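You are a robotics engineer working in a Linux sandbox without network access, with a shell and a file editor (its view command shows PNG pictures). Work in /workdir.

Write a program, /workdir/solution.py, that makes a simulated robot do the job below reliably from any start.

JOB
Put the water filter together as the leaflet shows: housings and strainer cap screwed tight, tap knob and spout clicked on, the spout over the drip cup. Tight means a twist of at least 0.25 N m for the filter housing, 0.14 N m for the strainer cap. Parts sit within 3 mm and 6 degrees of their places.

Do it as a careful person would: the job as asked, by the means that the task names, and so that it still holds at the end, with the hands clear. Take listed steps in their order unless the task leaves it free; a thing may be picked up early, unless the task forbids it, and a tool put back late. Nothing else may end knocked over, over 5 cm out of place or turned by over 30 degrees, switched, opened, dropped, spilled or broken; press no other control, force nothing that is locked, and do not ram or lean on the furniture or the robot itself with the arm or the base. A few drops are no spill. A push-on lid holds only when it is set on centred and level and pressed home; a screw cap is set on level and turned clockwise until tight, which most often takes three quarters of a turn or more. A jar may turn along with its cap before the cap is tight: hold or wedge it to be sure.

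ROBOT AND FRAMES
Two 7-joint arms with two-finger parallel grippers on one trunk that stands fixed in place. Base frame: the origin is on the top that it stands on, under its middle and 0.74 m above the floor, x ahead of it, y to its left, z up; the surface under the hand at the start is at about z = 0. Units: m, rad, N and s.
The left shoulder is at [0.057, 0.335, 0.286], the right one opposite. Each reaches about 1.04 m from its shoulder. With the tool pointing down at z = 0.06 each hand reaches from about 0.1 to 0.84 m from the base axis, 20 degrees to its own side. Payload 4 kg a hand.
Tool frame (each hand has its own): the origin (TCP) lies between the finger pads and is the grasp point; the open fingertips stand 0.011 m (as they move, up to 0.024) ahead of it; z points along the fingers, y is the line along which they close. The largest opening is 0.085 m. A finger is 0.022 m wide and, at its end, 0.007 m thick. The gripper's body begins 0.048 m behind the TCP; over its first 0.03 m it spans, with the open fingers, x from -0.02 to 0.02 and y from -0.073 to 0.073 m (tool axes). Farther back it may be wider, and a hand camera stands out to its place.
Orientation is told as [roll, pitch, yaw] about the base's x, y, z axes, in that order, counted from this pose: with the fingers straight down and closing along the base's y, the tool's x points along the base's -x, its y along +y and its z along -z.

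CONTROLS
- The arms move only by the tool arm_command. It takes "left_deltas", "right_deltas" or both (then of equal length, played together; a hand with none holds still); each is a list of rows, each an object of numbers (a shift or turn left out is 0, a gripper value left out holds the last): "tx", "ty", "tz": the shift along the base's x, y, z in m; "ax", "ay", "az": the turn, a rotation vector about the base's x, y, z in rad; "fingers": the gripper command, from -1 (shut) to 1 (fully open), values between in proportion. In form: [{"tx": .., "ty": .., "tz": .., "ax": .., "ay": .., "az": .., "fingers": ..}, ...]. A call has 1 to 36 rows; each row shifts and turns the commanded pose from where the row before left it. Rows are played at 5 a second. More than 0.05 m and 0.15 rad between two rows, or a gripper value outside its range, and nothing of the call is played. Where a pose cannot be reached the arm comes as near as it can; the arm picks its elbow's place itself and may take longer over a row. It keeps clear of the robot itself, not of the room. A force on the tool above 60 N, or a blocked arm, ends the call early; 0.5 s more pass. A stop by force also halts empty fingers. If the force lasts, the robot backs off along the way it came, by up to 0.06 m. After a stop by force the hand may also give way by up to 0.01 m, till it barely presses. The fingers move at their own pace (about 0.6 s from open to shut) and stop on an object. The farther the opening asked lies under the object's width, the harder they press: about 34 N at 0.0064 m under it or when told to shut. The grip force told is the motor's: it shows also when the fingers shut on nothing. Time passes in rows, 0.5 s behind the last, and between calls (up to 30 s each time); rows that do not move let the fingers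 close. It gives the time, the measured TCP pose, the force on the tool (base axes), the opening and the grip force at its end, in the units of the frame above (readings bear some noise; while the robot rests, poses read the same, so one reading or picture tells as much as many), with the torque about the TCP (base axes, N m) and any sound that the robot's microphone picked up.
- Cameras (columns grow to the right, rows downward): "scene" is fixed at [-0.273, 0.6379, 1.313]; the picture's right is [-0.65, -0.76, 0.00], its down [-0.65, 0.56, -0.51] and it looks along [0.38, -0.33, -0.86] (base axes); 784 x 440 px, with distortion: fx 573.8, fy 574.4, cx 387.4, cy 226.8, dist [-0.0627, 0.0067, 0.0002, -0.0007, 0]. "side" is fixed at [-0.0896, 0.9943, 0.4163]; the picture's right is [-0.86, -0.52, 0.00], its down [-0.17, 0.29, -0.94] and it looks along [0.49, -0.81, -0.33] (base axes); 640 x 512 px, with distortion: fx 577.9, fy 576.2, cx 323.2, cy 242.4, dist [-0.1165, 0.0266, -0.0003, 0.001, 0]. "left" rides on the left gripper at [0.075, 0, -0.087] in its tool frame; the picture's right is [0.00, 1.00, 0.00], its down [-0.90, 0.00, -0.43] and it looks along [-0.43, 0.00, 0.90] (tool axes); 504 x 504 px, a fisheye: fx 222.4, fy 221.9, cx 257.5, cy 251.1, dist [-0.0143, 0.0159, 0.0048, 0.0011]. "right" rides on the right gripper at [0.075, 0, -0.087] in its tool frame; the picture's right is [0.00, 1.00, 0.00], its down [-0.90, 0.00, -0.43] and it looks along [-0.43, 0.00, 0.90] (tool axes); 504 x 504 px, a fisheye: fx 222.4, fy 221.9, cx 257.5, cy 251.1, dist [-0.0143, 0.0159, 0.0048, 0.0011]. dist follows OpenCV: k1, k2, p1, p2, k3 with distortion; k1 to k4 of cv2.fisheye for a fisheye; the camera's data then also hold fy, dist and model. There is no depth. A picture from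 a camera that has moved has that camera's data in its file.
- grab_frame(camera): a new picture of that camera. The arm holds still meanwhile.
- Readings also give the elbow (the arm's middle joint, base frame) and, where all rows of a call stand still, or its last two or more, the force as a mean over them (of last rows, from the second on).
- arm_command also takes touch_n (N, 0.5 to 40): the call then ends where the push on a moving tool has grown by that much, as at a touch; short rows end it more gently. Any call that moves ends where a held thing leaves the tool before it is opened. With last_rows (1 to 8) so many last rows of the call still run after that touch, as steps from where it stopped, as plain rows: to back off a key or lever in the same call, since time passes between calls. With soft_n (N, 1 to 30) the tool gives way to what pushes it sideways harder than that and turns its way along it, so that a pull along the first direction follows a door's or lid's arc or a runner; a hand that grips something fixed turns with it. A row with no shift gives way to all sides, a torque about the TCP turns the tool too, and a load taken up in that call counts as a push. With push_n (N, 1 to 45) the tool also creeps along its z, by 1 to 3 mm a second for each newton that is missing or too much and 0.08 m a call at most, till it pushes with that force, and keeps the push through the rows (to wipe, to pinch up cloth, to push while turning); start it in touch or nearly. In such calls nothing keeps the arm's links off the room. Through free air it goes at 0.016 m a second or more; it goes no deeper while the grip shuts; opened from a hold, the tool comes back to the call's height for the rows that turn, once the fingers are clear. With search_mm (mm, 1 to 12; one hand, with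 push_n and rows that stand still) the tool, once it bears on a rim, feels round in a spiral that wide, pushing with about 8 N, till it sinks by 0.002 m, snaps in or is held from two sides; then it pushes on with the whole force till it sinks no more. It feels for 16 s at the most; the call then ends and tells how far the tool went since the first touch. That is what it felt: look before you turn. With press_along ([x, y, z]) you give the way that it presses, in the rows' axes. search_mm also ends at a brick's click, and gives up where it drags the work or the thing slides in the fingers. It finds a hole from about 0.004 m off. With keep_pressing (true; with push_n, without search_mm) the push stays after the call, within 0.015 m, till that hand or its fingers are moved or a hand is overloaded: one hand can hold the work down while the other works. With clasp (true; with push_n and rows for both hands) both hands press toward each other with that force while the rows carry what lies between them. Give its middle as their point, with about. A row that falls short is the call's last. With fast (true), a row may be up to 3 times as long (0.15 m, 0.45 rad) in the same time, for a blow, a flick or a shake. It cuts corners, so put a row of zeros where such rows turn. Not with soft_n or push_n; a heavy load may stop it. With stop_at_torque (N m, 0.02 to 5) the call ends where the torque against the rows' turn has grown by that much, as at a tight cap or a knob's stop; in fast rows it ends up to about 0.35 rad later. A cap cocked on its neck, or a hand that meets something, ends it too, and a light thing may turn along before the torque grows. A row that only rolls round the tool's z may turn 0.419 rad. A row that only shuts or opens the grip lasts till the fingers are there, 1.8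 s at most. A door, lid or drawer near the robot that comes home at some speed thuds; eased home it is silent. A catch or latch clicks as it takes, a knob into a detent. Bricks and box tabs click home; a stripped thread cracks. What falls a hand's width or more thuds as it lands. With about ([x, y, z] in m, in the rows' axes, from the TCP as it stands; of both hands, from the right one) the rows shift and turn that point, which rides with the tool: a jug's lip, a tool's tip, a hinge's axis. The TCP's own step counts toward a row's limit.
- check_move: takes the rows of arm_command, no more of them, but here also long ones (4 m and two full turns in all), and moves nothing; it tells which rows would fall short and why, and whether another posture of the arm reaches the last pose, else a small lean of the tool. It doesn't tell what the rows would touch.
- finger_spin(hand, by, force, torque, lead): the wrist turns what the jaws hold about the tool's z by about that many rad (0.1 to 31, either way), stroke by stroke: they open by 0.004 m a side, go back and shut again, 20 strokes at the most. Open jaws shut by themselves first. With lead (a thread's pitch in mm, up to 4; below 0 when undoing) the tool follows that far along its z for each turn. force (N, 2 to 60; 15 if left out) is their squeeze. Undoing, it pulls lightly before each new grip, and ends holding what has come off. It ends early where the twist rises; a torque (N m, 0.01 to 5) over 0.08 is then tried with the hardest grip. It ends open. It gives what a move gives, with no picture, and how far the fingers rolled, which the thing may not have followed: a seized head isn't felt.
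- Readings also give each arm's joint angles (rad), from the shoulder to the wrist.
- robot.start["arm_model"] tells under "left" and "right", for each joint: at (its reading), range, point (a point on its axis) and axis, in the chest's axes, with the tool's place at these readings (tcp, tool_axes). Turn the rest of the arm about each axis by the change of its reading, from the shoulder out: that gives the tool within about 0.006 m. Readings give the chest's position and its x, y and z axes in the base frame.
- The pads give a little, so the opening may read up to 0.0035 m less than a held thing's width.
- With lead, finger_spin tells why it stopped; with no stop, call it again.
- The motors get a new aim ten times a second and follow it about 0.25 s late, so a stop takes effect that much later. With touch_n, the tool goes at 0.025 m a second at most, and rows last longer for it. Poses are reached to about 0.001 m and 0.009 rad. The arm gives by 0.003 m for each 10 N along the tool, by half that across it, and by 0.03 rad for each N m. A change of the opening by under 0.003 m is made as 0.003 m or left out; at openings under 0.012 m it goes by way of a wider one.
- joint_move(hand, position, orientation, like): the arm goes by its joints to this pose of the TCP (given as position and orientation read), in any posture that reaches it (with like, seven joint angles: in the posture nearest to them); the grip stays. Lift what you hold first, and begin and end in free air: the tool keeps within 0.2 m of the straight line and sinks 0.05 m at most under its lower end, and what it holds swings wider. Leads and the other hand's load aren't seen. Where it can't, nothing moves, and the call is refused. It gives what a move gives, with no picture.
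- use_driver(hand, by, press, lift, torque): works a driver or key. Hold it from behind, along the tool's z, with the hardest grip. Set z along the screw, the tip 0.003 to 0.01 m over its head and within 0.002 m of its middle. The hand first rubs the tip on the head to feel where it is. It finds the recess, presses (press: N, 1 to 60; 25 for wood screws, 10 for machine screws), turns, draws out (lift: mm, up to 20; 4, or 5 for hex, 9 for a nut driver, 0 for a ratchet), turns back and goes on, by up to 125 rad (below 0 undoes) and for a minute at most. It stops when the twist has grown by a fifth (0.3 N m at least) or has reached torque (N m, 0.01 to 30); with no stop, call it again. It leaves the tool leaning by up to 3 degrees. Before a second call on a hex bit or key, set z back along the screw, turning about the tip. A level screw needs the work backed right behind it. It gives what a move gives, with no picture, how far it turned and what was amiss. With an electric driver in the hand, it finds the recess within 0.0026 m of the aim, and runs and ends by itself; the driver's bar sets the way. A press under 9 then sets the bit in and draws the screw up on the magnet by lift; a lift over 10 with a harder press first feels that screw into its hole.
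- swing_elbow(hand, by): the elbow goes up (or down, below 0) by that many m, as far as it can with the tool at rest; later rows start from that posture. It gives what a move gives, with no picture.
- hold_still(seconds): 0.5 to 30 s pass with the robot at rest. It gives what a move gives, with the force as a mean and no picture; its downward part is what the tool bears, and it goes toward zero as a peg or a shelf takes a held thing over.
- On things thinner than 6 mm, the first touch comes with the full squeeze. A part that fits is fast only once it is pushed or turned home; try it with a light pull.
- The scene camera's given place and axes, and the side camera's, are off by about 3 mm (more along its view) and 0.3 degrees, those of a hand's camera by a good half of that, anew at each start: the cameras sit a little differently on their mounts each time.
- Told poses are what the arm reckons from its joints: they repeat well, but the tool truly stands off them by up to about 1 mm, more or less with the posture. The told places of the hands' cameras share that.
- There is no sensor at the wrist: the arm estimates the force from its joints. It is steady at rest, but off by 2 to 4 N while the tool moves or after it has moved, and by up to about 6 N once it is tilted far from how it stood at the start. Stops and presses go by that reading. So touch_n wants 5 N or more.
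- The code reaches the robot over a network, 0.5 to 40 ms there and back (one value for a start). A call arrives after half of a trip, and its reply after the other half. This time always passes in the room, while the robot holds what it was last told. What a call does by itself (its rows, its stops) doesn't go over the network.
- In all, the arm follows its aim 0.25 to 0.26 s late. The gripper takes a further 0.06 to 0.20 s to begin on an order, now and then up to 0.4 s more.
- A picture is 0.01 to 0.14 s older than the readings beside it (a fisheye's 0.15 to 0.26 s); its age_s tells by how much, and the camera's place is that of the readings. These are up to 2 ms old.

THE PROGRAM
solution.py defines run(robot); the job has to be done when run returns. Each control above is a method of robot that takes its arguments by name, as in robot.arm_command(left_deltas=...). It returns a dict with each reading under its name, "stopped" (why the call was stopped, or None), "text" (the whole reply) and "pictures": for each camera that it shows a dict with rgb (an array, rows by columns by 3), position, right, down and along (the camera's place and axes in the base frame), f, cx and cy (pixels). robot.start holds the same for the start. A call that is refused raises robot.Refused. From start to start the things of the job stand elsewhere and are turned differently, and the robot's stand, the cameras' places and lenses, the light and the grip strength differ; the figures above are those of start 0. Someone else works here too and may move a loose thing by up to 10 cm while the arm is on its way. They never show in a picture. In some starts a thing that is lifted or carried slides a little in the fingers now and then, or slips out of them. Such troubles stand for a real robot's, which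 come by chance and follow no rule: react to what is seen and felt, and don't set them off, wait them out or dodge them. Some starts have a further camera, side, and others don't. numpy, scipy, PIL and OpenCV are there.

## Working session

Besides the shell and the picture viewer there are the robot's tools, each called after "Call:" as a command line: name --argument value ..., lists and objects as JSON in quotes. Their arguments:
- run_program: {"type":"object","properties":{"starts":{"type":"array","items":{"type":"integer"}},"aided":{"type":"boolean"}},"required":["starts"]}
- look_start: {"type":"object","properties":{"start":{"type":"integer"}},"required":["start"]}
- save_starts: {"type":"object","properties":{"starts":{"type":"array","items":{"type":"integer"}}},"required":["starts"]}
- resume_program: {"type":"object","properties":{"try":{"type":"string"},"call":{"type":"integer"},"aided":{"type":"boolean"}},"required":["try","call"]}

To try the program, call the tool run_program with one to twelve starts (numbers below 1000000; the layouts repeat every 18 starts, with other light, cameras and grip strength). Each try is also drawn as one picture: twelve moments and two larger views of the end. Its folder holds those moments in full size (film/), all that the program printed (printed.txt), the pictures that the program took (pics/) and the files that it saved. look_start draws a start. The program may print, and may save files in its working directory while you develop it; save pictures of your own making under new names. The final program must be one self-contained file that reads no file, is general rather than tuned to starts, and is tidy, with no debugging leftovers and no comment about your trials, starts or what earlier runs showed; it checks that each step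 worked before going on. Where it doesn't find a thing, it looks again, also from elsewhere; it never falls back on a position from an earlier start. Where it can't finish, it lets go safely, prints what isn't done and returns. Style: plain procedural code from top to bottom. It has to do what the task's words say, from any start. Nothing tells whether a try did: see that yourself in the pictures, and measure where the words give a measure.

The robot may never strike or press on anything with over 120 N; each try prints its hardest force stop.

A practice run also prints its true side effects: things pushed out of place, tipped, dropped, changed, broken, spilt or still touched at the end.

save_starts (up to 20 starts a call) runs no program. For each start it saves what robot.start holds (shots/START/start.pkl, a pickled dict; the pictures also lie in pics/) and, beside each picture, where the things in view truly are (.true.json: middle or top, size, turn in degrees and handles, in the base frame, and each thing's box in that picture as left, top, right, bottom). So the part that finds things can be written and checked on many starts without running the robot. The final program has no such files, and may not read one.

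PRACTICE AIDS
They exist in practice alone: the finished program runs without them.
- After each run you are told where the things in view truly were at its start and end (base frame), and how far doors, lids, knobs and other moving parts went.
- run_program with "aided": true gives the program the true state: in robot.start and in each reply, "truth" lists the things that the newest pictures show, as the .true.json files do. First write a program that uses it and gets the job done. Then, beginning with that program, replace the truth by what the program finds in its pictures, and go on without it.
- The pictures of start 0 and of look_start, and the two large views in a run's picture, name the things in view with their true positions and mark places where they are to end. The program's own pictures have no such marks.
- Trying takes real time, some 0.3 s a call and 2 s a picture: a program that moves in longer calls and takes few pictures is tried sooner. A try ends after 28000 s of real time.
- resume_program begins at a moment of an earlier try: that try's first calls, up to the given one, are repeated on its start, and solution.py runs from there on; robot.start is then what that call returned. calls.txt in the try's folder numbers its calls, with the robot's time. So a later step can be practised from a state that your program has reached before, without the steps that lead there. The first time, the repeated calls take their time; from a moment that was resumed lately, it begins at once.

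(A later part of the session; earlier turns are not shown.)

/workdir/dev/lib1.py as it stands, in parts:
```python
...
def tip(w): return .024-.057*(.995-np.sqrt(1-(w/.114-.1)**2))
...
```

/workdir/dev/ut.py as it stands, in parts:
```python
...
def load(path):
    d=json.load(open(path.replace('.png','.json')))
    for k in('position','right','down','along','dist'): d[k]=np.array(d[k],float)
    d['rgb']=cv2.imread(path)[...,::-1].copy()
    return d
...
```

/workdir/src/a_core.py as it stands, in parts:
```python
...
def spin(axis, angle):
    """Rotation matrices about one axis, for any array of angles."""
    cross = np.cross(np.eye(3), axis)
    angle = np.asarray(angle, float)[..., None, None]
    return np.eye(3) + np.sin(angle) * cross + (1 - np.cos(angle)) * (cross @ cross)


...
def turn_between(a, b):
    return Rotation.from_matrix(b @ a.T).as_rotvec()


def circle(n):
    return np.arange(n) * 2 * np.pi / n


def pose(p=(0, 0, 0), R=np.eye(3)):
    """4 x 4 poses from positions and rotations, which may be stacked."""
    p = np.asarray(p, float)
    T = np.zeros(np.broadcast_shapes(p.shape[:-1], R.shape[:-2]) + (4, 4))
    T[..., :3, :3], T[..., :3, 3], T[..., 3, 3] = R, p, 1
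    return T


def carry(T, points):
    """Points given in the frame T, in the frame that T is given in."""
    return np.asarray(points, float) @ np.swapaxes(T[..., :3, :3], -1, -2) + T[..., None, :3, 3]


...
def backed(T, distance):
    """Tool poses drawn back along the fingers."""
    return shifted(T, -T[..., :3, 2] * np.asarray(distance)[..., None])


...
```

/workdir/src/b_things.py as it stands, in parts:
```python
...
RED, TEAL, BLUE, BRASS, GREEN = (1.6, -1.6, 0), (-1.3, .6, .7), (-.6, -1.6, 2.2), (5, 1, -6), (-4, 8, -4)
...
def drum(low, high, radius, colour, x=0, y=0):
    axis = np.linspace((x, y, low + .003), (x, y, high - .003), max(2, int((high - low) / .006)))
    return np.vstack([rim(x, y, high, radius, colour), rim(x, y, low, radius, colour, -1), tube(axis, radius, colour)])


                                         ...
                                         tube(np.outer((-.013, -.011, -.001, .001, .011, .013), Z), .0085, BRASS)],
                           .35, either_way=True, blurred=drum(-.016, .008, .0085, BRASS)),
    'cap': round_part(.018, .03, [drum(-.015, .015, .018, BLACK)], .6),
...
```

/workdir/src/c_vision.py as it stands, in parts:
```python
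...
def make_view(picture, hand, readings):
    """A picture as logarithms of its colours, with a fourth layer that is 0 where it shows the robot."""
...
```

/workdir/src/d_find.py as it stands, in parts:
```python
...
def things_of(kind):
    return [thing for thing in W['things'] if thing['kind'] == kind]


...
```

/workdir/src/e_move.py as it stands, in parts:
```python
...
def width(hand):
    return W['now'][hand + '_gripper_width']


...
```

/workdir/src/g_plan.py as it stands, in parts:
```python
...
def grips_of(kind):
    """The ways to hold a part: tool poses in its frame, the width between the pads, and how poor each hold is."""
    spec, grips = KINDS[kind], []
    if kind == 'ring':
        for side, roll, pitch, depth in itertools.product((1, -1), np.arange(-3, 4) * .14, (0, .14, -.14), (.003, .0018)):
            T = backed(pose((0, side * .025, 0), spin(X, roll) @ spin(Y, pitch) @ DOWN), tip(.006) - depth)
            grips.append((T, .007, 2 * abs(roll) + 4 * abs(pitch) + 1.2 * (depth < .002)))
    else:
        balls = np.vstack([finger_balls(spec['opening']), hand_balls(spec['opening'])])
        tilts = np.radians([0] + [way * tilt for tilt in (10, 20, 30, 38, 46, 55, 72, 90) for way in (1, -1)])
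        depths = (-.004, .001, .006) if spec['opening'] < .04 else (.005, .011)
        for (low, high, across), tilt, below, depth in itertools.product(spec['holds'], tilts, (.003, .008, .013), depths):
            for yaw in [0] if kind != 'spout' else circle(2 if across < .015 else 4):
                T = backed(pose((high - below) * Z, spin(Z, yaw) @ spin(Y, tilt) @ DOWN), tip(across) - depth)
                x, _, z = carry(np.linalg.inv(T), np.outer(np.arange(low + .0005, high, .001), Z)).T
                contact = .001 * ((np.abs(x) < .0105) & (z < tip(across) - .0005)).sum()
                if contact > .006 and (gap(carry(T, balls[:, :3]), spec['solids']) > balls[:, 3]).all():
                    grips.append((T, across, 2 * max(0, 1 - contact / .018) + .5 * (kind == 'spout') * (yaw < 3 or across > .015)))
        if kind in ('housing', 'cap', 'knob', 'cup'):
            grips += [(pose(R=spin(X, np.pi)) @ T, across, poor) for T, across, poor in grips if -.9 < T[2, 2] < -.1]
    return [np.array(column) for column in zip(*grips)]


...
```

```bash
cd /workdir; python - <<'EOF'
import re
s=open('src/g_plan.py').read()
old=s[s.index("        for (low, high, across), tilt, below, depth"):s.index("        if kind in ('housing', 'cap', 'knob', 'cup')")]
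new='''        places = [(low, high, across, z) for low, high, across in spec['holds'] for z in np.arange(high - .003, low + .007, -.005)]
        for (low, high, across, place), tilt, depth in itertools.product(places, tilts, depths):
            for yaw in [0] if kind != 'spout' else circle(2 if across < .015 else 4):
                T = backed(pose(place * Z, spin(Z, yaw) @ spin(Y, tilt) @ DOWN), tip(across) - depth)
                x, _, z = carry(np.linalg.inv(T), np.outer(np.arange(low + .0005, high, .001), Z)).T
                contact = .001 * ((np.abs(x) < .0105) & (z < tip(across) - .0005)).sum()
                if contact > .006 and (gap(carry(T, balls[:, :3]), spec['solids']) > balls[:, 3]).all():
                    grips.append((T, across, 2 * max(0, 1 - contact / .018) + .5 * (kind == 'spout') * (yaw < 3 or across > .015)))
'''
s=s.replace(old,new); open('src/g_plan.py','w').write(s)
s=open('src/b_things.py').read()
s=s.replace(".35, either_way=True, blurred=drum(-.016, .008, .0085, BRASS)),",".35, either_way=True, holds=[(-.016, .016, .017)], opening=.025,\n                           blurred=drum(-.016, .008, .0085, BRASS)),")
open('src/b_things.py','w').write(s)
EOF
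timeout 570 python dev/t9.py 1 0 2
```

```text
#1 rin:r16/1.9 rin:r8/1.3 rin:l8/1.3 sed:l10/0.1 car:r10/0.4 min:l10/0.2 hou:l35/1.4 hou:l45/0.7 hou:l10/0.2> hou:l36/0.6 str:l44/1.4> str:r0/0.0 cap:r10/0.2 kno:r10/0.3 cup:r0/0.1 spo:r2/0.0 20s
#0 rin:r24/1.5 rin:r8/1.3 rin:l8/1.3 sed:l0/0.0 car:l10/0.1 min:l0/0.0 hou:l0/0.2> hou:l36/0.7 hou:l27/0.5> hou:l36/0.7 hou:r36/0.5 str:l0/0.0 cap:r10/0.2 kno:r20/0.4 cup:r0/0.1 spo:r2/0.0 19s
#2 rin:r8/1.3 rin:r8/1.3 rin:l16/1.0 sed:l0/0.0 car:r10/0.1 min:l10/0.2 hou:l0/0.1> hou:l44/0.6 hou:l36/1.0 hou:r36/0.7 str:r0/0.0 cap:l10/0.2 kno:l20/0.5 cup:r10/0.1 spo:r2/0.1 15s
```

```bash
cd /workdir; python - <<'EOF'
import pickle
O=pickle.load(open('runs/012_start0/e.pkl','rb'))
p,r,t=O['survey'][0]
print(t[:3]); print({k:v for k,v in r.items() if k not in('truth','pictures')}); print({k:v for k,v in p.items() if k!='rgb'})
EOF
cat dev/lib0.py | head -60; ls runs/017_start12 runs/017_start12/pics | head -30; tail -5 runs/017_start12/calls.txt
```

```text
[{'name': 'water filter base', 'centre': [0.334, 0.061, 0.029], 'size': [0.335, 0.155, 0.058], 'yaw': -79.0, 'tilt': 0, 'foot_top_z': [0.0, 0.058]}, {'name': 'sealing ring', 'centre': [0.25, 0.46, 0.015], 'size': [0.055, 0.055, 0.005], 'yaw': -90.0, 'tilt': 0, 'foot_top_z': [0.012, 0.017]}, {'name': 'sediment cartridge', 'centre': [0.382, 0.346, 0.052], 'size': [0.034, 0.034, 0.095], 'yaw': -55.0, 'tilt': 0, 'foot_top_z': [0.004, 0.099]}]
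{'stopped': None, 'text': 'time: 21.5\nleft_position: [0.3505, 0.1495, 0.3299]\nleft_orientation: [0.004, 0.002, 1.576]\nleft_ft_force: [0.3, -0.9, -0.1]\nleft_mean force: [0.27, -0.96, -0.16]\nleft_torque: [0.26, 0.12, -0.1]\nleft_gripper_width: 0.0\nleft_gripper_force: 27.0\nleft_joint angles: [0.478, 0.087, -0.079, 1.696, 0.003, 1.363, 1.009]\nleft_elbow: [0.0939, 0.318, 0.705]\nright_position: [0.3165, -0.3289, 0.651]\nright_orientation: [0.003, 0.489, -3.138]\nright_ft_force: [0.7, -0.2, -2.0]\nright_mean force: [0.62, -0.23, -2.09]\nright_torque: [0.04, 0.21, -0.16]\nright_gripper_width: 0.0\nright_gripper_force: 24.2\nright_joint angles: [0.016, -0.248, 0.003, 0.997, 0.009, 1.902, -0.003]\nright_elbow: [-0.0429, -0.337, 0.694]\nchest position: [0.0001, 0.0, 0.2857]\nchest axes: [[1.0, 0.0, 0.0], [0.0, 1.0, 0.0], [0.0, 0.0, 1.0]]', 'time': 21.5, 'left_position': [0.3505, 0.1495, 0.3299], 'left_orientation': [0.004, 0.002, 1.576], 'left_ft_force': [0.3, -0.9, -0.1], 'left_mean force': [0.27, -0.96, -0.16], 'left_torque': [0.26, 0.12, -0.1], 'left_gripper_width': 0.0, 'left_gripper_force': 27.0, 'left_joint angles': [0.478, 0.087, -0.079, 1.696, 0.003, 1.363, 1.009], 'left_elbow': [0.0939, 0.318, 0.705], 'right_position': [0.3165, -0.3289, 0.651], 'right_orientation': [0.003, 0.489, -3.138], 'right_ft_force': [0.7, -0.2, -2.0], 'right_mean force': [0.62, -0.23, -2.09], 'right_torque': [0.04, 0.21, -0.16], 'right_gripper_width': 0.0, 'right_gripper_force': 24.2, 'right_joint angles': [0.016, -0.248, 0.003, 0.997, 0.009, 1.902, -0.003], 'right_elbow': [-0.0429, -0.337, 0.694], 'chest position': [0.0001, 0.0, 0.2857], 'chest axes': [[1.0, 0.0, 0.0], [0.0, 1.0, 0.0], [0.0, 0.0, 1.0]]}
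{'position': array([0.3513, 0.0741, 0.4173]), 'right': array([-1.    , -0.0077,  0.0042]), 'down': array([-0.0052,  0.9027,  0.4301]), 'along': array([-0.0071,  0.43  , -0.9028]), 'f': 222.4, 'cx': 257.5, 'cy': 251.1, 'fy': 221.9, 'dist': array([-0.0143,  0.0159,  0.0048,  0.0011]), 'model': 'fisheye', 'age_s': 0.216}
import numpy as np, cv2, pickle, time
from scipy.spatial.transform import Rotation as Rot
R0=np.diag([-1.,1.,-1.])
def rpy2R(o): return Rot.from_euler('xyz',o).as_matrix()@R0
def R2rpy(R): return Rot.from_matrix(R@R0.T).as_euler('xyz')
def rv(v): return Rot.from_rotvec(v).as_matrix()
def down(yaw=0,pitch=0): return rv([0,0,yaw])@rv([0,pitch,0])@R0
class S: pass
def init(robot):
    S.robot=robot; S.last=robot.start
def pose(h):
    return np.array(S.last[h+'_position']), rpy2R(S.last[h+'_orientation'])
def rows_to(p0,R0_,p,R,step=.045,ang=.14,n=None,fingers=None):
    d=np.array(p)-p0; w=Rot.from_matrix(R@R0_.T).as_rotvec()
    n=n or max(1,int(np.ceil(max(np.linalg.norm(d)/step,np.linalg.norm(w)/ang))))
    r=dict(tx=d[0]/n,ty=d[1]/n,tz=d[2]/n,ax=w[0]/n,ay=w[1]/n,az=w[2]/n)
    r={k:float(v) for k,v in r.items()}
    if fingers is not None: r['fingers']=fingers
    return [dict(r) for _ in range(n)]
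def cmd(h,rows,**k):
    for i in range(0,len(rows),36):
        r=S.robot.arm_command(**{h+'_deltas':rows[i:i+36]},**k); S.last=r
        if r['stopped']: print('STOP',r['stopped']); break
    return r
def move(h,p,R=None,step=.045,fingers=None,**k):
    p0,Ra=pose(h)
    if R is None: R=Ra
    return cmd(h,rows_to(p0,Ra,p,R,step=step,fingers=fingers),**k)
def grip(h,w):
    return cmd(h,[dict(fingers=float(np.clip(w/.085*2-1,-1,1)))])
def grab(c):
    r=S.robot.grab_frame(camera=c); return r['pictures'][c]
runs/017_start12:
calls.txt
e.pkl
film
film.png
pics
printed.txt
solution.py

runs/017_start12/pics:
000_left.json
000_left.png
000_right.json
000_right.png
000_scene.json
000_scene.png
000_side.json
000_side.png
27 122.7 s joint_move
28 138.2 s joint_move
29 153.7 s joint_move
30 160.3 s joint_move
31 162.9 s finger_spin
```

```bash
cd /workdir; cat > dev/z_debug.py <<'EOF'


# ================================================================ development only
import os, pickle, re, resource, time, traceback
np.set_printoptions(precision=1, suppress=True, linewidth=200)
_START = int(re.search(r'start(\d+)', os.getcwd()).group(1)) if 'start' in os.getcwd() else -1
_LOG = open('log.txt', 'w')
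_D = dict(depth=0, truth=[], n=0, looks=[])
_NAME = {'sealing ring': 'ring', 'filter housing': 'housing', 'mesh strainer': 'strainer', 'strainer cap': 'cap', 'tap knob': 'knob',
         'drip cup': 'cup', 'water filter base': 'base', 'water filter leaflet': 'leaflet'}


def _log(*a):
    _LOG.write('%6.1f %s%s\n' % (W['now']['time'], ' ' * _D['depth'], ' '.join(str(x) for x in a)))
    _LOG.flush()


def _centre(thing):
    T = thing['pose']
    if thing['kind'] == 'base':
        return carry(T, [(0, 0, .029)])[0]
    if thing['kind'] == 'spout':
        return carry(T, [(-.037, 0, .068)])[0]
    return T[:3, 3]


def _err(thing):
    c = _centre(thing)
    same = [t for t in _D['truth'] if _NAME.get(t['name'], t['name']) == thing['kind']]
    tilt = np.degrees(np.arccos(np.clip(abs(thing['pose'][2, 2]), 0, 1)))
    if not same:
        return '%s@%s tilt %.0f' % (thing['kind'][:4], c * 1000, tilt)
    t = min(same, key=lambda t: np.linalg.norm(c - t['centre']))
    s = '%s@%s err %s tilt %.1f/%s' % (thing['kind'][:4], np.round(c * 1000), (c - t['centre']) * 1000, tilt, t['tilt'])
    if thing['kind'] == 'base':
        s += ' yaw %.1f/%s' % (np.degrees(np.arctan2(thing['pose'][1, 0], thing['pose'][0, 0])), t['yaw'])
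    return s


def _short(x):
    if isinstance(x, dict) and 'kind' in x:
        return x['kind'][:4]
    if isinstance(x, dict):
        return 'view'
    if isinstance(x, np.ndarray) and x.shape == (4, 4):
        return '<%s %.0fdeg>' % (np.round(x[:3, 3] * 1000, 1), np.degrees(np.arccos(min(1, abs(x[2, 2])))))
    if isinstance(x, (tuple, list)):
        return '(' + ','.join(_short(y) for y in x[:6]) + ')'
    if isinstance(x, (float, np.floating)):
        return '%.4g' % x
    return str(x)


def _wrap(name, after=None, enter=True):
    inner = globals()[name]

    def outer(*a, **k):
        if enter:
            _log('>' + name, *[_short(x) for x in a])
        _D['depth'] += 1
        t0 = time.process_time()
        try:
            r = inner(*a, **k)
        finally:
            _D['depth'] -= 1
        _log('<' + name, _short(r), after(r, *a) if after else '', '[cpu %.1f]' % (time.process_time() - t0) if time.process_time() - t0 > 1 else '')
        return r
    globals()[name] = outer


_call = call


def call(control, **arguments):
    _D['n'] += 1
    try:
        r = _call(control, **arguments)
    except Exception as e:
        _log('#%d' % _D['n'], control, 'REFUSED', e)
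        raise
    hand = arguments.get('hand') or ('left' if 'left_deltas' in arguments else 'right')
    now = W['now']
    if control != 'hold_still':
        rows = arguments.get(hand + '_deltas', [])
        extra = {k: v for k, v in arguments.items() if k not in ('hand', 'position', 'orientation', 'like', hand + '_deltas')}
        tot = np.array([sum(row.get(k, 0) for row in rows) for k in ('tx', 'ty', 'tz', 'ax', 'ay', 'az')]) * (1000, 1000, 1000, 57.3, 57.3, 57.3)
        _log('#%d' % _D['n'], control[:5], hand[0], '%dx%s' % (len(rows), tot) if rows else '', extra or '', '->', np.array(now[hand + '_position']) * 1000,
             'F', np.array(now[hand + '_ft_force']), 'Tz %.2f' % now[hand + '_torque'][2], 'w %.1f' % (1000 * width(hand)),
             'STOP: ' + str(now['stopped']) if now['stopped'] else '', 'HEARD ' + str(now['heard']) if 'heard' in now else '')
    return r


def look(hand):
    call('hold_still', seconds=.5)
    reply = W['robot'].grab_frame(camera=hand)
    _D['n'] += 1
    _D['truth'] = reply.get('truth', [])
    picture = reply['pictures'][hand]
    view = make_view(picture, hand, W['now'])
    view['n'] = len(_D['looks'])
    _log('#%d' % _D['n'], 'LOOK', view['n'], hand[0])
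    _D['looks'].append(0)
    state = {k: v for k, v in W.items() if k not in ('robot', 'now')}
    os.makedirs('looks', exist_ok=True)
    pickle.dump((dict(picture, rgb=cv2.imencode('.png', picture['rgb'], [cv2.IMWRITE_PNG_COMPRESSION, 1])[1]), hand,
                 {k: v for k, v in W['now'].items() if k not in ('truth', 'pictures', 'text')}, state, _D['truth']),
                open('looks/%03d.pkl' % view['n'], 'wb'))
    return view


_fit = fit


def fit(*a, **k):
    _D['match'] = _fit(*a, **k)
    return _D['match']


def _things(r, *a):
    return '\n' + '\n'.join('          %s m%.2f' % (_err(t), t.get('match', 0)) for t in W['things'] if t['kind'] != 'rails') + '\n table %s' % (W['table'].ravel() * 1000)


_wrap('survey', _things)
_wrap('follow_base', lambda r, *a: _err(W['base']) + ' m%.2f' % _D['match'], False)
_wrap('follow_parts', lambda r, view, t: _err(t) + ' m%.2f' % t.get('match', 0), False)
_wrap('follow_load', lambda r, t, *a: _err(t) + ' m%.2f' % _D['match'], False)
_wrap('sits', lambda r, t, *a: _err(t) + ' m%.2f' % _D['match'], False)
_wrap('calibrate_hand', lambda r, h: '%s %s %s' % (h in W['calibrated'], W['mount'][h][:3, 3] * 1000, turn_between(np.eye(3), W['mount'][h][:3, :3]) * 1000))
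_wrap('plan_move', None, False)
_wrap('route', None, False)
for _name in ('fit_part', 'pick', 'put', 'put_aside', 'set_down', 'screw', 'find_again', 'find_base_again'):
    _wrap(_name)

_run = run


def run(robot):
    if _START in _ONLY:
        _ALL = list(STEPS)
        globals()['missing'] = lambda kind: sum(step[0] == kind for step in _ALL) - len(things_of(kind))
        STEPS[:] = [_ALL[i] for i in _ONLY[_START]]
    try:
        _run(robot)
    except Exception:
        _log(traceback.format_exc())
        print(traceback.format_exc()[-600:])
    print('sim %.0f s, cpu %.0f s, %d MB, %d calls' % (W['now']['time'], time.process_time(), resource.getrusage(resource.RUSAGE_SELF).ru_maxrss / 1024, _D['n']))
EOF
cat > dev/build.sh <<'EOF'
#!/bin/bash
# build.sh            -> clean solution.py ;  build.sh '{start:[steps]}' -> with the debug tail
cd /workdir
python - "$@" <<'PY'
import glob,sys
s='\n\n\n'.join(open(f).read().strip('\n') for f in sorted(glob.glob('src/[a-y]_*.py')))+'\n'
if len(sys.argv)>1: s+='\n_ONLY = '+sys.argv[1]+'\n'+open('dev/z_debug.py').read()
open('solution.py','w').write(s); compile(s,'solution.py','exec'); print(s.count('\n'),'lines')
PY
EOF
chmod +x dev/build.sh; dev/build.sh '{12:[0,3,6],3:[9,10],5:[11,12,13],0:[1,2,4,5]}'; python -m pyflakes solution.py 2>&1 | head
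```

```text
1532 lines
python3.13: No module named pyflakes
```

Call:
run_program --starts '[12,3,5,0]' --aided true

```text
start 12: the program ran to its end; ended at 3495 s after 1666 calls; force stops 0; side effects: none; picture: runs/018_start12/film.png
truly, at the start (base frame, m): water filter base middle [0.342, -0.14, 0.029], turned -90.0 degrees; sealing ring middle [0.25, 0.26, 0.015], turned -90.0 degrees; sediment cartridge middle [0.321, 0.172, 0.052], turned -88.0 degrees; sealing ring middle [0.25, 0.172, 0.015], turned -90.0 degrees; carbon cartridge middle [0.457, -0.299, 0.048], turned -178.0 degrees; sealing ring middle [0.214, -0.469, 0.015], turned -80.0 degrees; mineral cartridge middle [0.426, 0.112, 0.052], turned -31.0 degrees; mesh strainer middle [0.087, 0.104, 0.016], turned 129.0 degrees; drip cup middle [0.404, -0.435, 0.016], turned 22.0 degrees; filter housing middle [0.562, 0.169, 0.027], turned 74.0 degrees; filter housing middle [0.166, -0.057, 0.027], turned 143.0 degrees; filter housing middle [0.173, -0.298, 0.027], turned 81.0 degrees; strainer cap middle [0.115, 0.045, 0.015], turned -132.0 degrees; spout middle [0.385, -0.555, 0.071], turned -80.0 degrees; tap knob middle [0.353, -0.514, 0.015], turned 115.0 degrees; water filter leaflet middle [0.592, -0.14, 0.133], turned -90.0 degrees
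truly, at the end (base frame, m): water filter base middle [0.342, -0.14, 0.029], turned -90.0 degrees; sealing ring middle [0.377, -0.019, 0.039], turned -72.0 degrees; sediment cartridge middle [0.321, 0.172, 0.052], turned -88.0 degrees; sealing ring middle [0.375, -0.02, 0.044], turned -55.0 degrees; carbon cartridge middle [0.457, -0.299, 0.048], turned -178.0 degrees; sealing ring middle [0.374, -0.02, 0.053], turned -93.0 degrees; mineral cartridge middle [0.426, 0.112, 0.052], turned -31.0 degrees; mesh strainer middle [0.087, 0.104, 0.016], turned 129.0 degrees; drip cup middle [0.404, -0.435, 0.016], turned 22.0 degrees; filter housing middle [0.562, 0.169, 0.027], turned 74.0 degrees; filter housing middle [0.166, -0.057, 0.027], turned 143.0 degrees; filter housing middle [0.173, -0.298, 0.027], turned 81.0 degrees; strainer cap middle [0.115, 0.045, 0.015], turned -132.0 degrees; spout middle [0.385, -0.555, 0.071], turned -80.0 degrees; tap knob middle [0.353, -0.514, 0.015], turned 115.0 degrees
Not fitted: sealing ring 1, sediment cartridge, housing 1
sim 3495 s, cpu 607 s, 265 MB, 1666 calls

start 3: the program ran to its end; ended at 327 s after 168 calls; force stops 0; side effects: none; picture: runs/018_start3/film.png
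truly, at the start (base frame, m): water filter base middle [0.343, -0.148, 0.029], turned -87.0 degrees; sealing ring middle [0.242, 0.25, 0.015], turned -88.0 degrees; sediment cartridge middle [0.343, 0.197, 0.052], turned -175.0 degrees; sealing ring middle [0.245, 0.162, 0.015], turned -88.0 degrees; carbon cartridge middle [0.202, -0.227, 0.048], turned -155.0 degrees; sealing ring middle [0.25, -0.415, 0.015], turned -90.0 degrees; mineral cartridge middle [0.174, -0.12, 0.048], turned -4.0 degrees; mesh strainer middle [0.454, 0.096, 0.02], turned -42.0 degrees; drip cup middle [0.299, -0.541, 0.016], turned -115.0 degrees; filter housing middle [0.211, 0.367, 0.027], turned -34.0 degrees; filter housing middle [0.384, 0.37, 0.027], turned -1.0 degrees; filter housing middle [0.31, -0.665, 0.027], turned -14.0 degrees; strainer cap middle [0.406, 0.257, 0.019], turned -25.0 degrees; spout middle [0.403, -0.53, 0.071], turned -90.0 degrees; tap knob middle [0.371, -0.467, 0.015], turned 4.0 degrees; water filter leaflet middle [0.603, -0.087, 0.133], turned -89.0 degrees
truly, at the end (base frame, m): water filter base middle [0.343, -0.149, 0.029], turned -87.0 degrees; sealing ring middle [0.242, 0.25, 0.015], turned -88.0 degrees; sediment cartridge middle [0.343, 0.197, 0.052], turned -175.0 degrees; sealing ring middle [0.245, 0.162, 0.015], turned -88.0 degrees; carbon cartridge middle [0.202, -0.227, 0.048], turned -155.0 degrees; sealing ring middle [0.25, -0.415, 0.015], turned -90.0 degrees; mineral cartridge middle [0.174, -0.12, 0.048], turned -4.0 degrees; mesh strainer middle [0.287, -0.031, 0.052], turned -41.0 degrees; drip cup middle [0.299, -0.541, 0.016], turned -115.0 degrees; filter housing middle [0.211, 0.367, 0.027], turned -34.0 degrees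; filter housing middle [0.384, 0.37, 0.027], turned -1.0 degrees; filter housing middle [0.31, -0.665, 0.027], turned -14.0 degrees; strainer cap middle [0.287, -0.031, 0.058], turned -132.0 degrees; spout middle [0.403, -0.53, 0.071], turned -90.0 degrees; tap knob middle [0.371, -0.467, 0.015], turned 4.0 degrees
The water filter is put together.
sim 327 s, cpu 17 s, 207 MB, 168 calls

start 5: the program ran to its end; ended at 3591 s after 1698 calls; force stops 0; side effects: none; picture: runs/018_start5/film.png
truly, at the start (base frame, m): water filter base middle [0.342, -0.14, 0.029], turned -90.0 degrees; sealing ring middle [0.25, 0.26, 0.015], turned -90.0 degrees; sediment cartridge middle [0.354, 0.216, 0.052], turned 34.0 degrees; sealing ring middle [0.25, 0.172, 0.015], turned -90.0 degrees; carbon cartridge middle [0.187, -0.337, 0.048], turned -14.0 degrees; sealing ring middle [0.258, -0.449, 0.015], turned -91.0 degrees; mineral cartridge middle [0.087, 0.029, 0.048], turned 20.0 degrees; mesh strainer middle [0.552, 0.222, 0.016], turned 22.0 degrees; drip cup middle [0.166, -0.228, 0.012], turned -89.0 degrees; filter housing middle [0.156, -0.06, 0.027], turned 177.0 degrees; filter housing middle [0.406, 0.225, 0.031], turned -143.0 degrees; filter housing middle [0.438, -0.48, 0.031], turned -177.0 degrees; strainer cap middle [0.451, 0.131, 0.019], turned 32.0 degrees; spout middle [0.409, -0.567, 0.071], turned -91.0 degrees; tap knob middle [0.361, -0.505, 0.015], turned -114.0 degrees; water filter leaflet middle [0.595, -0.13, 0.133], turned -91.0 degrees
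truly, at the end (base frame, m): water filter base middle [0.342, -0.14, 0.029], turned -90.0 degrees; sealing ring middle [0.25, 0.26, 0.015], turned -90.0 degrees; sediment cartridge middle [0.354, 0.216, 0.052], turned 34.0 degrees; sealing ring middle [0.25, 0.172, 0.015], turned -90.0 degrees; carbon cartridge middle [0.187, -0.337, 0.048], turned -14.0 degrees; sealing ring middle [0.258, -0.449, 0.015], turned -91.0 degrees; mineral cartridge middle [0.087, 0.029, 0.048], turned 20.0 degrees; mesh strainer middle [0.552, 0.222, 0.016], turned 22.0 degrees; drip cup middle [0.304, -0.269, 0.048], turned -94.0 degrees; filter housing middle [0.156, -0.06, 0.027], turned 177.0 degrees; filter housing middle [0.406, 0.225, 0.031], turned -143.0 degrees; filter housing middle [0.438, -0.48, 0.031], turned -177.0 degrees; strainer cap middle [0.451, 0.131, 0.019], turned 32.0 degrees; spout middle [0.409, -0.567, 0.071], turned -91.0 degrees; tap knob middle [0.292, -0.18, 0.05], turned -134.0 degrees
Not fitted: drip cup, spout
sim 3591 s, cpu 633 s, 262 MB, 1698 calls

start 0: the program ran to its end; ended at 840 s after 380 calls; force stops 0; side effects: none; picture: runs/018_start0/film.png
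truly, at the start (base frame, m): water filter base middle [0.334, 0.061, 0.029], turned -79.0 degrees; sealing ring middle [0.25, 0.46, 0.015], turned -90.0 degrees; sediment cartridge middle [0.382, 0.346, 0.052], turned -55.0 degrees; sealing ring middle [0.25, 0.372, 0.015], turned -90.0 degrees; carbon cartridge middle [0.413, -0.25, 0.052], turned 2.0 degrees; sealing ring middle [0.228, -0.208, 0.015], turned -85.0 degrees; mineral cartridge middle [0.4, 0.455, 0.052], turned -56.0 degrees; mesh strainer middle [0.392, 0.526, 0.016], turned -93.0 degrees; drip cup middle [0.55, -0.222, 0.012], turned 90.0 degrees; filter housing middle [0.586, 0.382, 0.027], turned -34.0 degrees; filter housing middle [0.138, 0.477, 0.027], turned -111.0 degrees; filter housing middle [0.383, -0.453, 0.027], turned -33.0 degrees; strainer cap middle [0.179, 0.16, 0.015], turned 72.0 degrees; spout middle [0.389, -0.31, 0.071], turned -85.0 degrees; tap knob middle [0.366, -0.262, 0.015], turned 9.0 degrees; water filter leaflet middle [0.603, 0.064, 0.133], turned -89.0 degrees
truly, at the end (base frame, m): water filter base middle [0.334, 0.061, 0.029], turned -79.0 degrees; sealing ring middle [0.25, 0.46, 0.015], turned -90.0 degrees; sediment cartridge middle [0.382, 0.346, 0.052], turned -55.0 degrees; sealing ring middle [0.25, 0.372, 0.015], turned -90.0 degrees; carbon cartridge middle [0.413, -0.25, 0.052], turned 2.0 degrees; sealing ring middle [0.361, 0.108, 0.039], turned -141.0 degrees; mineral cartridge middle [0.4, 0.455, 0.052], turned -56.0 degrees; mesh strainer middle [0.392, 0.526, 0.016], turned -93.0 degrees; drip cup middle [0.55, -0.222, 0.012], turned 90.0 degrees; filter housing middle [0.586, 0.382, 0.027], turned -34.0 degrees; filter housing middle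 [0.138, 0.477, 0.027], turned -111.0 degrees; filter housing middle [0.383, -0.453, 0.027], turned -33.0 degrees; strainer cap middle [0.179, 0.16, 0.015], turned 72.0 degrees; spout middle [0.389, -0.31, 0.071], turned -85.0 degrees; tap knob middle [0.366, -0.262, 0.015], turned 9.0 degrees
Not fitted: sealing ring 3, carbon cartridge, mineral cartridge
sim 840 s, cpu 146 s, 223 MB, 380 calls
```

```bash
cd /workdir; cat runs/018_start3/log.txt | cut -c1-210 | grep -v "joint \|<route" | head -150
```

```text
   1.6 #1 arm_c l 2x[0. 0. 0. 0. 0. 0.]  -> [352.3 295.  351.1] F [ 0.  -0.1  0. ] Tz 0.00 w 0.0  
   3.3 #2 arm_c r 3x[ 0.   0.  42.5  0.   0.   0. ]  -> [ 448.4 -100.   330.7] F [-0.3  0.4 -1.3] Tz 0.03 w 0.0  
   3.3 >survey
  16.3  #6 LOOK 0 l
  19.9  #9 LOOK 1 l
  27.8  #12 LOOK 2 l
  31.1  #15 LOOK 3 l
  36.1  #18 LOOK 4 l
  40.0  #21 LOOK 5 l
  51.0  #25 LOOK 6 r
  54.6  #28 LOOK 7 r
  62.5  #31 LOOK 8 r
  65.8  #34 LOOK 9 r
  70.8  #37 LOOK 10 r
  74.4  #40 LOOK 11 r
  74.4 <survey None 
          leaf@[508.3 -90.1   0.2] tilt 0 m0.57
          base@[ 344. -149.   28.] err [ 0.5 -0.9 -1.3] tilt 0.0/0 yaw -86.9/-87.0 m0.59
          tray@[334.4 181.5  -0.2] tilt 0 m0.55
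          tray@[ 340.4 -471.6   -0.1] tilt 0 m0.48
          carb@[ 202. -227.   48.] err [-0.3 -0.4 -0.5] tilt 0.0/0 m0.83
          mine@[ 173. -121.   47.] err [-0.9 -0.5 -0.5] tilt 0.0/0 m0.73
          knob@[ 371. -468.   15.] err [ 0.3 -1.4 -0. ] tilt 0.0/0 m0.78
          ring@[245. 161.  15.] err [-0.3 -0.6 -0.5] tilt 0.0/0 m0.79
          ring@[241. 250.  14.] err [-0.6  0.  -0.5] tilt 0.0/0 m0.74
          ring@[ 250. -416.   15.] err [-0.5 -1.3 -0.4] tilt 0.0/0 m0.71
          spou@[ 403. -531.   71.] err [ 0.2 -1.1 -0.5] tilt 2.0/2 m0.47
          cap@[407. 257.  19.] err [ 0.6 -0.4 -0. ] tilt 0.0/0 m0.76
          cup@[ 299. -543.   16.] err [-0.3 -2.2  0.1] tilt 0.0/0 m0.64
          sedi@[344. 198.  52.] err [ 1.2  0.8 -0.4] tilt 0.0/0 m0.65
          hous@[211. 368.  28.] err [-0.4  0.6  0.6] tilt 89.7/90 m0.72
          hous@[384. 371.  27.] err [0.  0.5 0.4] tilt 90.0/90 m0.68
          hous@[ 311. -666.   28.] err [ 0.7 -1.2  1.2] tilt 89.6/90 m0.63
          stra@[454.  96.  20.] err [0.3 0.3 0.1] tilt 0.0/0 m0.45
 table [ -95. -815.  720.  480.] [cpu 12.8]
  74.4 >fit_part strainer <[-120.   -50.5   52. ] 0deg>
  74.4  <plan_move (1.212,right,<[454.3  96.3  51.3] 0deg>,0.017,None)  [cpu 1.5]
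  74.4  >calibrate_hand right
  93.6   #43 LOOK 12 r
 101.4   #46 LOOK 13 r
 109.1   #49 LOOK 14 r
 109.1  <calibrate_hand None True [ 0.   1.6 -3.2] [-0.8  0.2  0.1] 
 109.1  >pick stra right <[454.3  96.3  51.3] 0deg> 0.017
 116.7   #51 arm_c r 1x[0. 0. 0. 0. 0. 0.]  -> [454.4  96.2 173.7] F [-0.5  0.   1.5] Tz 0.01 w 24.8  
 117.7   #53 LOOK 15 r
 117.7   <follow_parts None stra@[453.  95.  20.] err [-1.3 -1.2  0.1] tilt 0.0/0 m0.31 
 121.3   #54 arm_c r 15x[ -1.8  -1.3 -72.4   0.1  -0.2   0. ] {'touch_n': 7} -> [452.7  94.6 101.8] F [0.1 0.3 2.5] Tz 0.03 w 24.8  
 122.3   #56 LOOK 16 r
 122.3   <follow_parts None stra@[453.  95.  20.] err [-1.  -1.4  0. ] tilt 0.0/0 m0.38 
 123.1   #57 arm_c r 1x[ 0.2  0.  -0.8 -0.1  0.1  0. ]  -> [452.9  94.7 101. ] F [0.1 0.6 2.8] Tz 0.06 w 24.8  
 125.7   #58 arm_c r 10x[  0.1  -0.1 -49.8  -0.2   0.    0. ] {'touch_n': 7} -> [453.2  94.9  50.8] F [0.4 0.  2.1] Tz 0.09 w 24.8  
 126.6   #59 arm_c r 1x[0. 0. 0. 0. 0. 0.]  -> [453.2  94.9  50.9] F [0.5 0.1 2.6] Tz 0.09 w 17.2  
 128.1   #60 arm_c r 5x[ 0.   0.  24.9  0.   0.   0. ] {'touch_n': 12} -> [452.9  94.7  76.6] F [0.3 0.4 0. ] Tz -0.02 w 17.2  
 130.0   #61 arm_c r 7x[  0.3   0.2 120.2   0.    0.    0. ]  -> [453.   94.7 197.3] F [-0.2  0.6 -0.4] Tz -0.03 w 17.2  
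 130.0  <pick True  
 130.0  >put stra right <[286.7 -31.7  50.6] 0deg> <[-120.   -50.5   52. ] 0deg>
 133.6   #64 LOOK 17 r
 133.6   <follow_load None stra@[287. -31. 166.] err [-0.9 -1.3  0.1] tilt 0.6/2 m0.50 
 133.6   <follow_base True base@[ 343. -149.   29.] err [ 0.1 -1.2 -0.4] tilt 0.1/0 yaw -86.9/-87.0 m0.69 
 134.4   #65 arm_c r 1x[-0.7 -0.5  0.7 -0.5  0.4  0.2]  -> [285.9 -31.5 197.8] F [0.  0.3 0.2] Tz 0.05 w 17.2  
 138.3   #66 arm_c r 17x[  0.1   0.  -83.8  -0.2   0.   -0.4] {'touch_n': 7} -> [286.2 -31.7 113.5] F [-1.6 -0.4  1.2] Tz 0.12 w 17.2  
 139.3   #68 LOOK 18 r
 139.3   <follow_load None stra@[287. -32.  84.] err [ 0.2 -0.6  0.6] tilt 1.6/2 m0.52 
 139.3   <follow_base True base@[ 343. -149.   28.] err [ 0.4 -1.1 -0.7] tilt 0.1/0 yaw -86.9/-87.0 m0.62 
 140.1   #69 arm_c r 1x[-0.4  0.3 -0.3 -1.4  0.8  0.2]  -> [285.8 -31.8 114. ] F [-2.  -0.4  0.5] Tz 0.07 w 17.2  
 140.1   >set_down stra right <[285.8 -31.3  85.6] 3deg> True
 141.8    #70 arm_c r 6x[  0.    0.5 -22.4   0.    0.2   0.2] {'touch_n': 7} -> [286.2 -31.4  91.6] F [0.6 0.2 2. ] Tz 0.15 w 17.2  
 143.1    #71 arm_c r 4x[-0.4  0.1 -6.   0.1  0.2 -0.3] {'touch_n': 6} -> [286.1 -31.   86.7] F [ 2.2 -1.4  1.9] Tz 0.11 w 17.2  
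 143.1   <set_down True  
 144.0   #72 arm_c r 1x[0. 0. 0. 0. 0. 0.]  -> [284.9 -30.6  85.5] F [-1.2 -0.1  0.9] Tz 0.08 w 24.8  
 145.5   #73 arm_c r 5x[ 0.5  0.8 20.   0.   0.   0. ] {'touch_n': 12} -> [285.8 -29.5 105.7] F [-1.5 -0.1 -0.7] Tz -0.04 w 24.8  
 146.2   #74 arm_c r 1x[ 0.5  0.9 29.7 -0.1  0.1 -0. ]  -> [286.5 -28.9 135.9] F [-0.6 -0.8 -0.3] Tz -0.02 w 24.8  
 147.3   #75 arm_c r 2x[-0.2  0.3 38.1 -0.2  0.1 -0.1]  -> [285.8 -29.  173.8] F [-2.3 -0.1 -0.7] Tz -0.05 w 24.8  
 147.3  <put True  
 148.3   #77 LOOK 19 r
 148.3   <follow_base True base@[ 343. -147.   29.] err [ 0.4  0.5 -0.2] tilt 0.2/0 yaw -86.9/-87.0 m0.63 
 148.3  <sits (True,view) stra@[286. -32.  51.] err [-0.6 -1.1 -0.8] tilt 0.0/0 m0.29 
 148.3 <fit_part stra  [cpu 2.1]
 148.3 >fit_part cap <[-120.   -50.5   64. ] 0deg>
 148.3  <plan_move (0.3939,left,<[406.6 256.6  37.9] 0deg>,0.036,None)  
 148.3  >calibrate_hand left
 162.0   #83 LOOK 20 l
 169.8   #86 LOOK 21 l
 177.5   #89 LOOK 22 l
 177.5  <calibrate_hand None True [ 2.6  3.3 -1.8] [-3.6  2.1  0.1] 
 177.5  >pick cap left <[406.6 256.6  37.9] 0deg> 0.036
 182.5   #91 arm_c l 1x[0. 0. 0. 0. 0. 0.]  -> [406.8 256.8 173.9] F [-0.5 -1.5 -2.6] Tz -0.10 w 46.4  
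 183.5   #93 LOOK 23 l
 183.5   <follow_parts None cap@[405. 257.  19.] err [-0.6 -0.1 -0.1] tilt 0.0/0 m0.73 
 187.7   #94 arm_c l 18x[ -1.4   0.1 -86.    0.1   0.1  -0.2] {'touch_n': 7} -> [404.5 256.7  87.4] F [-2.2 -0.9 -0.6] Tz -0.13 w 46.4  
 188.7   #96 LOOK 24 l
 188.7   <follow_parts None cap@[405. 256.  19.] err [-1.  -0.5 -0.1] tilt 0.0/0 m0.76 
 189.5   #97 arm_c l 1x[ 0.4 -0.2  0.3  0.1  0.1  0.3]  -> [404.6 256.6  87.6] F [-2.1 -1.2 -0.6] Tz -0.11 w 46.4  
 192.0   #98 arm_c l 10x[  0.4  -0.1 -49.7   0.1   0.1  -0.2] {'touch_n': 7} -> [404.8 256.8  38.3] F [-1.6 -0.5  0.3] Tz -0.07 w 46.4  
 193.1   #99 arm_c l 1x[0. 0. 0. 0. 0. 0.]  -> [404.7 256.8  38.2] F [-1.5 -0.5  0.1] Tz -0.07 w 35.2  
 194.8   #100 arm_c l 6x[ 0.1  0.  25.1  0.   0.   0. ] {'touch_n': 12} -> [405.4 256.7  63. ] F [-2.2 -0.1 -2.3] Tz -0.08 w 35.2  
 196.8   #101 arm_c l 7x[ -0.6   0.1 121.4   0.    0.    0. ]  -> [404.6 256.5 184.4] F [-2.9 -1.4 -2.3] Tz -0.15 w 35.2  
 196.8  <pick True  
 196.8  >put cap left <[286.5 -30.3  63.5] 0deg> <[-120.   -50.5   64. ] 0deg>
 201.5   #104 LOOK 25 l
 201.5   <follow_load None cap@[287. -29. 166.] err [-0.2  0.9  0.2] tilt 0.2/0 m0.66 
 201.5   <follow_base True base@[ 344. -149.   28.] err [ 1.  -0.8 -1.1] tilt 0.1/0 yaw -87.1/-87.0 m0.70 
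 202.3   #105 arm_c l 1x[ 0.7 -2.4 -1.7 -0.2  0.  -0.4]  -> [287.  -32.9 182.7] F [-1.3  1.7 -1.7] Tz 0.04 w 35.2  
 205.8   #106 arm_c l 15x[  0.2   0.3 -73.2   0.2  -0.3   0.1] {'touch_n': 7} -> [287.1 -32.9 109.4] F [-1.9 -0.6  0.3] Tz -0.06 w 35.2  
 206.8   #108 LOOK 26 l
 206.8   <follow_load None cap@[288. -32.  91.] err [-0.4  1.1  1.2] tilt 0.1/0 m0.60 
 206.8   <follow_base True base@[ 344. -149.   29.] err [ 1.2 -1.2 -0.4] tilt 0.1/0 yaw -87.0/-87.0 m0.72 
 207.6   #109 arm_c l 1x[-0.1 -0.2  0.5  0.1  0.1  0.3]  -> [287.1 -33.1 110.1] F [-1.8 -1.3 -0.5] Tz -0.04 w 35.2  
 207.6   >set_down cap left <[287.  -33.1  81.6] 0deg> True
 209.5    #110 arm_c l 6x[ -0.1  -0.  -22.5   0.1   0.1  -0.2] {'touch_n': 7} -> [287.  -32.7  91.7] F [-2.  -0.1  0.9] Tz -0.16 w 35.2 STOP: stopped in row 6 (left hand): the force on the tool changed by as mu
 210.7    #111 arm_c l 2x[-0.  -0.4 -4.1 -0.  -0.   0.1] {'touch_n': 7} -> [287.3 -33.   91.8] F [-1.8  0.1  1.5] Tz -0.14 w 35.2 STOP: stopped in row 2 (left hand): the force on the tool changed by as much as 
 214.1    #112 arm_c l 6x[0. 0. 0. 0. 0. 0.] {'push_n': 9, 'press_along': [0, 0, -1], 'search_mm': 5} -> [286.7 -31.4  83.3] F [-1.8 -1.   0.8] Tz -0.17 w 35.2 STOP: stopped in row 6 (left hand): it sank and be
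 215.2    #113 arm_c l 3x[ 0.   0.  -5.7  0.   0.   0. ] {'touch_n': 6} -> [286.7 -31.4  83.3] F [-1.6 -1.4  0.7] Tz -0.15 w 35.2 STOP: stopped in row 3 (left hand): the force on the tool changed by as much as 
 215.2   <set_down True  
 216.2   #114 arm_c l 1x[0. 0. 0. 0. 0. 0.]  -> [286.7 -31.4  83.3] F [-1.6 -1.7  0.3] Tz -0.17 w 47.2  
 217.5   #115 arm_c l 4x[-0.  -0.2 20.   0.   0.   0. ] {'touch_n': 12} -> [286.8 -30.9 103.4] F [-2.  -1.9 -3.5] Tz -0.14 w 47.2  
 218.2   #116 arm_c l 1x[-0.1 -0.9 29.9  0.   0.   0.1]  -> [286.3 -31.7 133.5] F [-0.5  0.3 -1.6] Tz -0.11 w 47.2  
 219.1   #117 arm_c l 2x[ 0.4 -0.1 40.5  0.1  0.1  0.1]  -> [286.9 -32.3 173.7] F [-1.7 -1.1 -3.1] Tz -0.20 w 47.2  
 219.1  <put True  
 220.1   #119 LOOK 27 l
 220.1   <follow_base True base@[ 344. -149.   28.] err [ 1.1 -1.3 -1. ] tilt 0.1/0 yaw -87.1/-87.0 m0.70 
 220.1  <sits (True,view) cap@[287. -32.  64.] err [ 0.5 -1.1 -0.2] tilt 0.0/0 m0.69 
 220.1 <fit_part cap  [cpu 1.6]
 220.1 >screw cap
 225.6  #121 arm_c l 1x[0. 0. 0. 0. 0. 0.]  -> [287.5 -31.9 173.5] F [-2.7  0.4 -1.4] Tz -0.13 w 47.2  
 226.6  #123 LOOK 28 l
 226.6  <follow_base True base@[ 343. -148.   30.] err [ 0.5 -0.1  0.6] tilt 0.3/0 yaw -86.9/-87.0 m0.67 
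 227.3  #124 arm_c l 1x[-1.   1.1  0.4 -0.1 -0.   0.3]  -> [287.1 -31.3 174.7] F [-2.2 -0.2 -2.7] Tz -0.15 w 47.2  
 231.6  #125 arm_c l 19x[ -0.5   0.5 -91.   -0.1  -0.   -0.3] {'touch_n': 7} -> [286.3 -31.1  82.9] F [-1.8 -0.4 -0.9] Tz -0.11 w 47.2  
 232.5  #126 arm_c l 1x[0. 0. 0. 0. 0. 0.]  -> [286.4 -31.3  83.1] F [-2.1 -0.6 -0.7] Tz -0.10 w 35.6  
 237.4  #127 arm_c l 20x[   0.     0.    -0.9    0.     0.  -160. ] {'stop_at_torque': 0.33} -> [287.  -31.   82.4] F [-0.1 -1.3 -0.4] Tz -0.09 w 35.6  
 238.4  #128 arm_c l 1x[0. 0. 0. 0. 0. 0.]  -> [286.6 -30.5  83.4] F [-1.1  0.3 -1.7] Tz -0.13 w 47.2  
 242.9  #129 arm_c l 20x[ -0.   -0.3  -0.6   0.1  -0.1 160.1]  -> [286.4 -31.5  82.8] F [ 0.2 -0.2 -2.2] Tz -0.10 w 47.2  
 244.0  #130 arm_c l 1x[0. 0. 0. 0. 0. 0.]  -> [287.1 -31.4  83.2] F [ 1.7 -2.2 -1.8] Tz -0.12 w 35.6  
 248.5  #131 arm_c l 20x[   0.     0.    -0.9    0.     0.  -160. ] {'stop_at_torque': 0.33} -> [286.8 -31.5  82.5] F [ 0.1 -3.3 -1.2] Tz -0.03 w 35.6  
 249.4  #132 arm_c l 1x[0. 0. 0. 0. 0. 0.]  -> [286.3 -30.9  83.4] F [-2.6 -0.8 -2.8] Tz -0.04 w 46.4  
 253.9  #133 arm_c l 20x[  0.3   0.1  -1.5   0.2  -0.1 159.9]  -> [286.7 -31.2  81.6] F [-1.5 -0.8 -0.3] Tz -0.05 w 46.4  
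 254.8  #134 arm_c l 1x[0. 0. 0. 0. 0. 0.]  -> [286.7 -31.4  81.6] F [-1.4 -0.8 -0.4] Tz -0.03 w 36.0  
 259.4  #135 arm_c l 20x[   0.     0.    -0.9    0.     0.  -160. ] {'stop_at_torque': 0.33} -> [287.  -31.4  80.7] F [ 1.8 -1.6 -2.6] Tz -0.01 w 36.0  
 260.3  #136 arm_c l 1x[0. 0. 0. 0. 0. 0.]  -> [286.5 -30.8  81.3] F [-0.3  0.5 -2.6] Tz -0.03 w 47.2  
 264.8  #137 arm_c l 20x[  0.1  -0.   -0.3  -0.   -0.2 160.1]  -> [286.3 -31.6  81.1] F [-0.7  0.7 -0.7] Tz -0.12 w 47.2  
 265.7  #138 arm_c l 1x[0. 0. 0. 0. 0. 0.]  -> [286.3 -31.7  81.1] F [-2.6 -1.2 -0.5] Tz -0.10 w 35.6  
 270.2  #139 arm_c l 20x[   0.     0.    -0.9    0.     0.  -160. ] {'stop_at_torque': 0.33} -> [287.4 -31.   80.5] F [ 0.6  0.7 -1.5] Tz -0.02 w 35.6  
 271.3  #140 arm_c l 1x[0. 0. 0. 0. 0. 0.]  -> [285.9 -30.8  81.6] F [-1.4 -0.7 -1.1] Tz -0.01 w 47.2  
 275.8  #141 arm_c l 20x[  0.7  -0.   -1.5   0.1   0.5 160.1]  -> [286.6 -31.2  79.6] F [-1.7  1.2 -1.7] Tz 0.01 w 47.2  
 277.1  #142 arm_c l 1x[0. 0. 0. 0. 0. 0.]  -> [286.7 -31.4  79.7] F [-1.8  1.2 -1.9] Tz -0.02 w 35.2  
 281.6  #143 arm_c l 20x[   0.     0.    -0.9    0.     0.  -160. ] {'stop_at_torque': 0.33} -> [287.2 -31.3  78.6] F [ 0.  -3.2 -2. ] Tz -0.05 w 35.2  
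 282.8  #144 arm_c l 1x[0. 0. 0. 0. 0. 0.]  -> [286.8 -30.8  78.8] F [-1.6 -0.9 -2.6] Tz -0.06 w 47.2  
 287.3  #145 arm_c l 20x[ -0.2  -0.    0.5  -0.1  -0.6 159.9]  -> [286.7 -31.2  79.4] F [-2.   0.9 -1.9] Tz -0.05 w 47.2  
 288.2  #146 arm_c l 1x[0. 0. 0. 0. 0. 0.]  -> [286.6 -31.3  79.6] F [-2.   0.8 -1.9] Tz -0.05 w 36.0  
```

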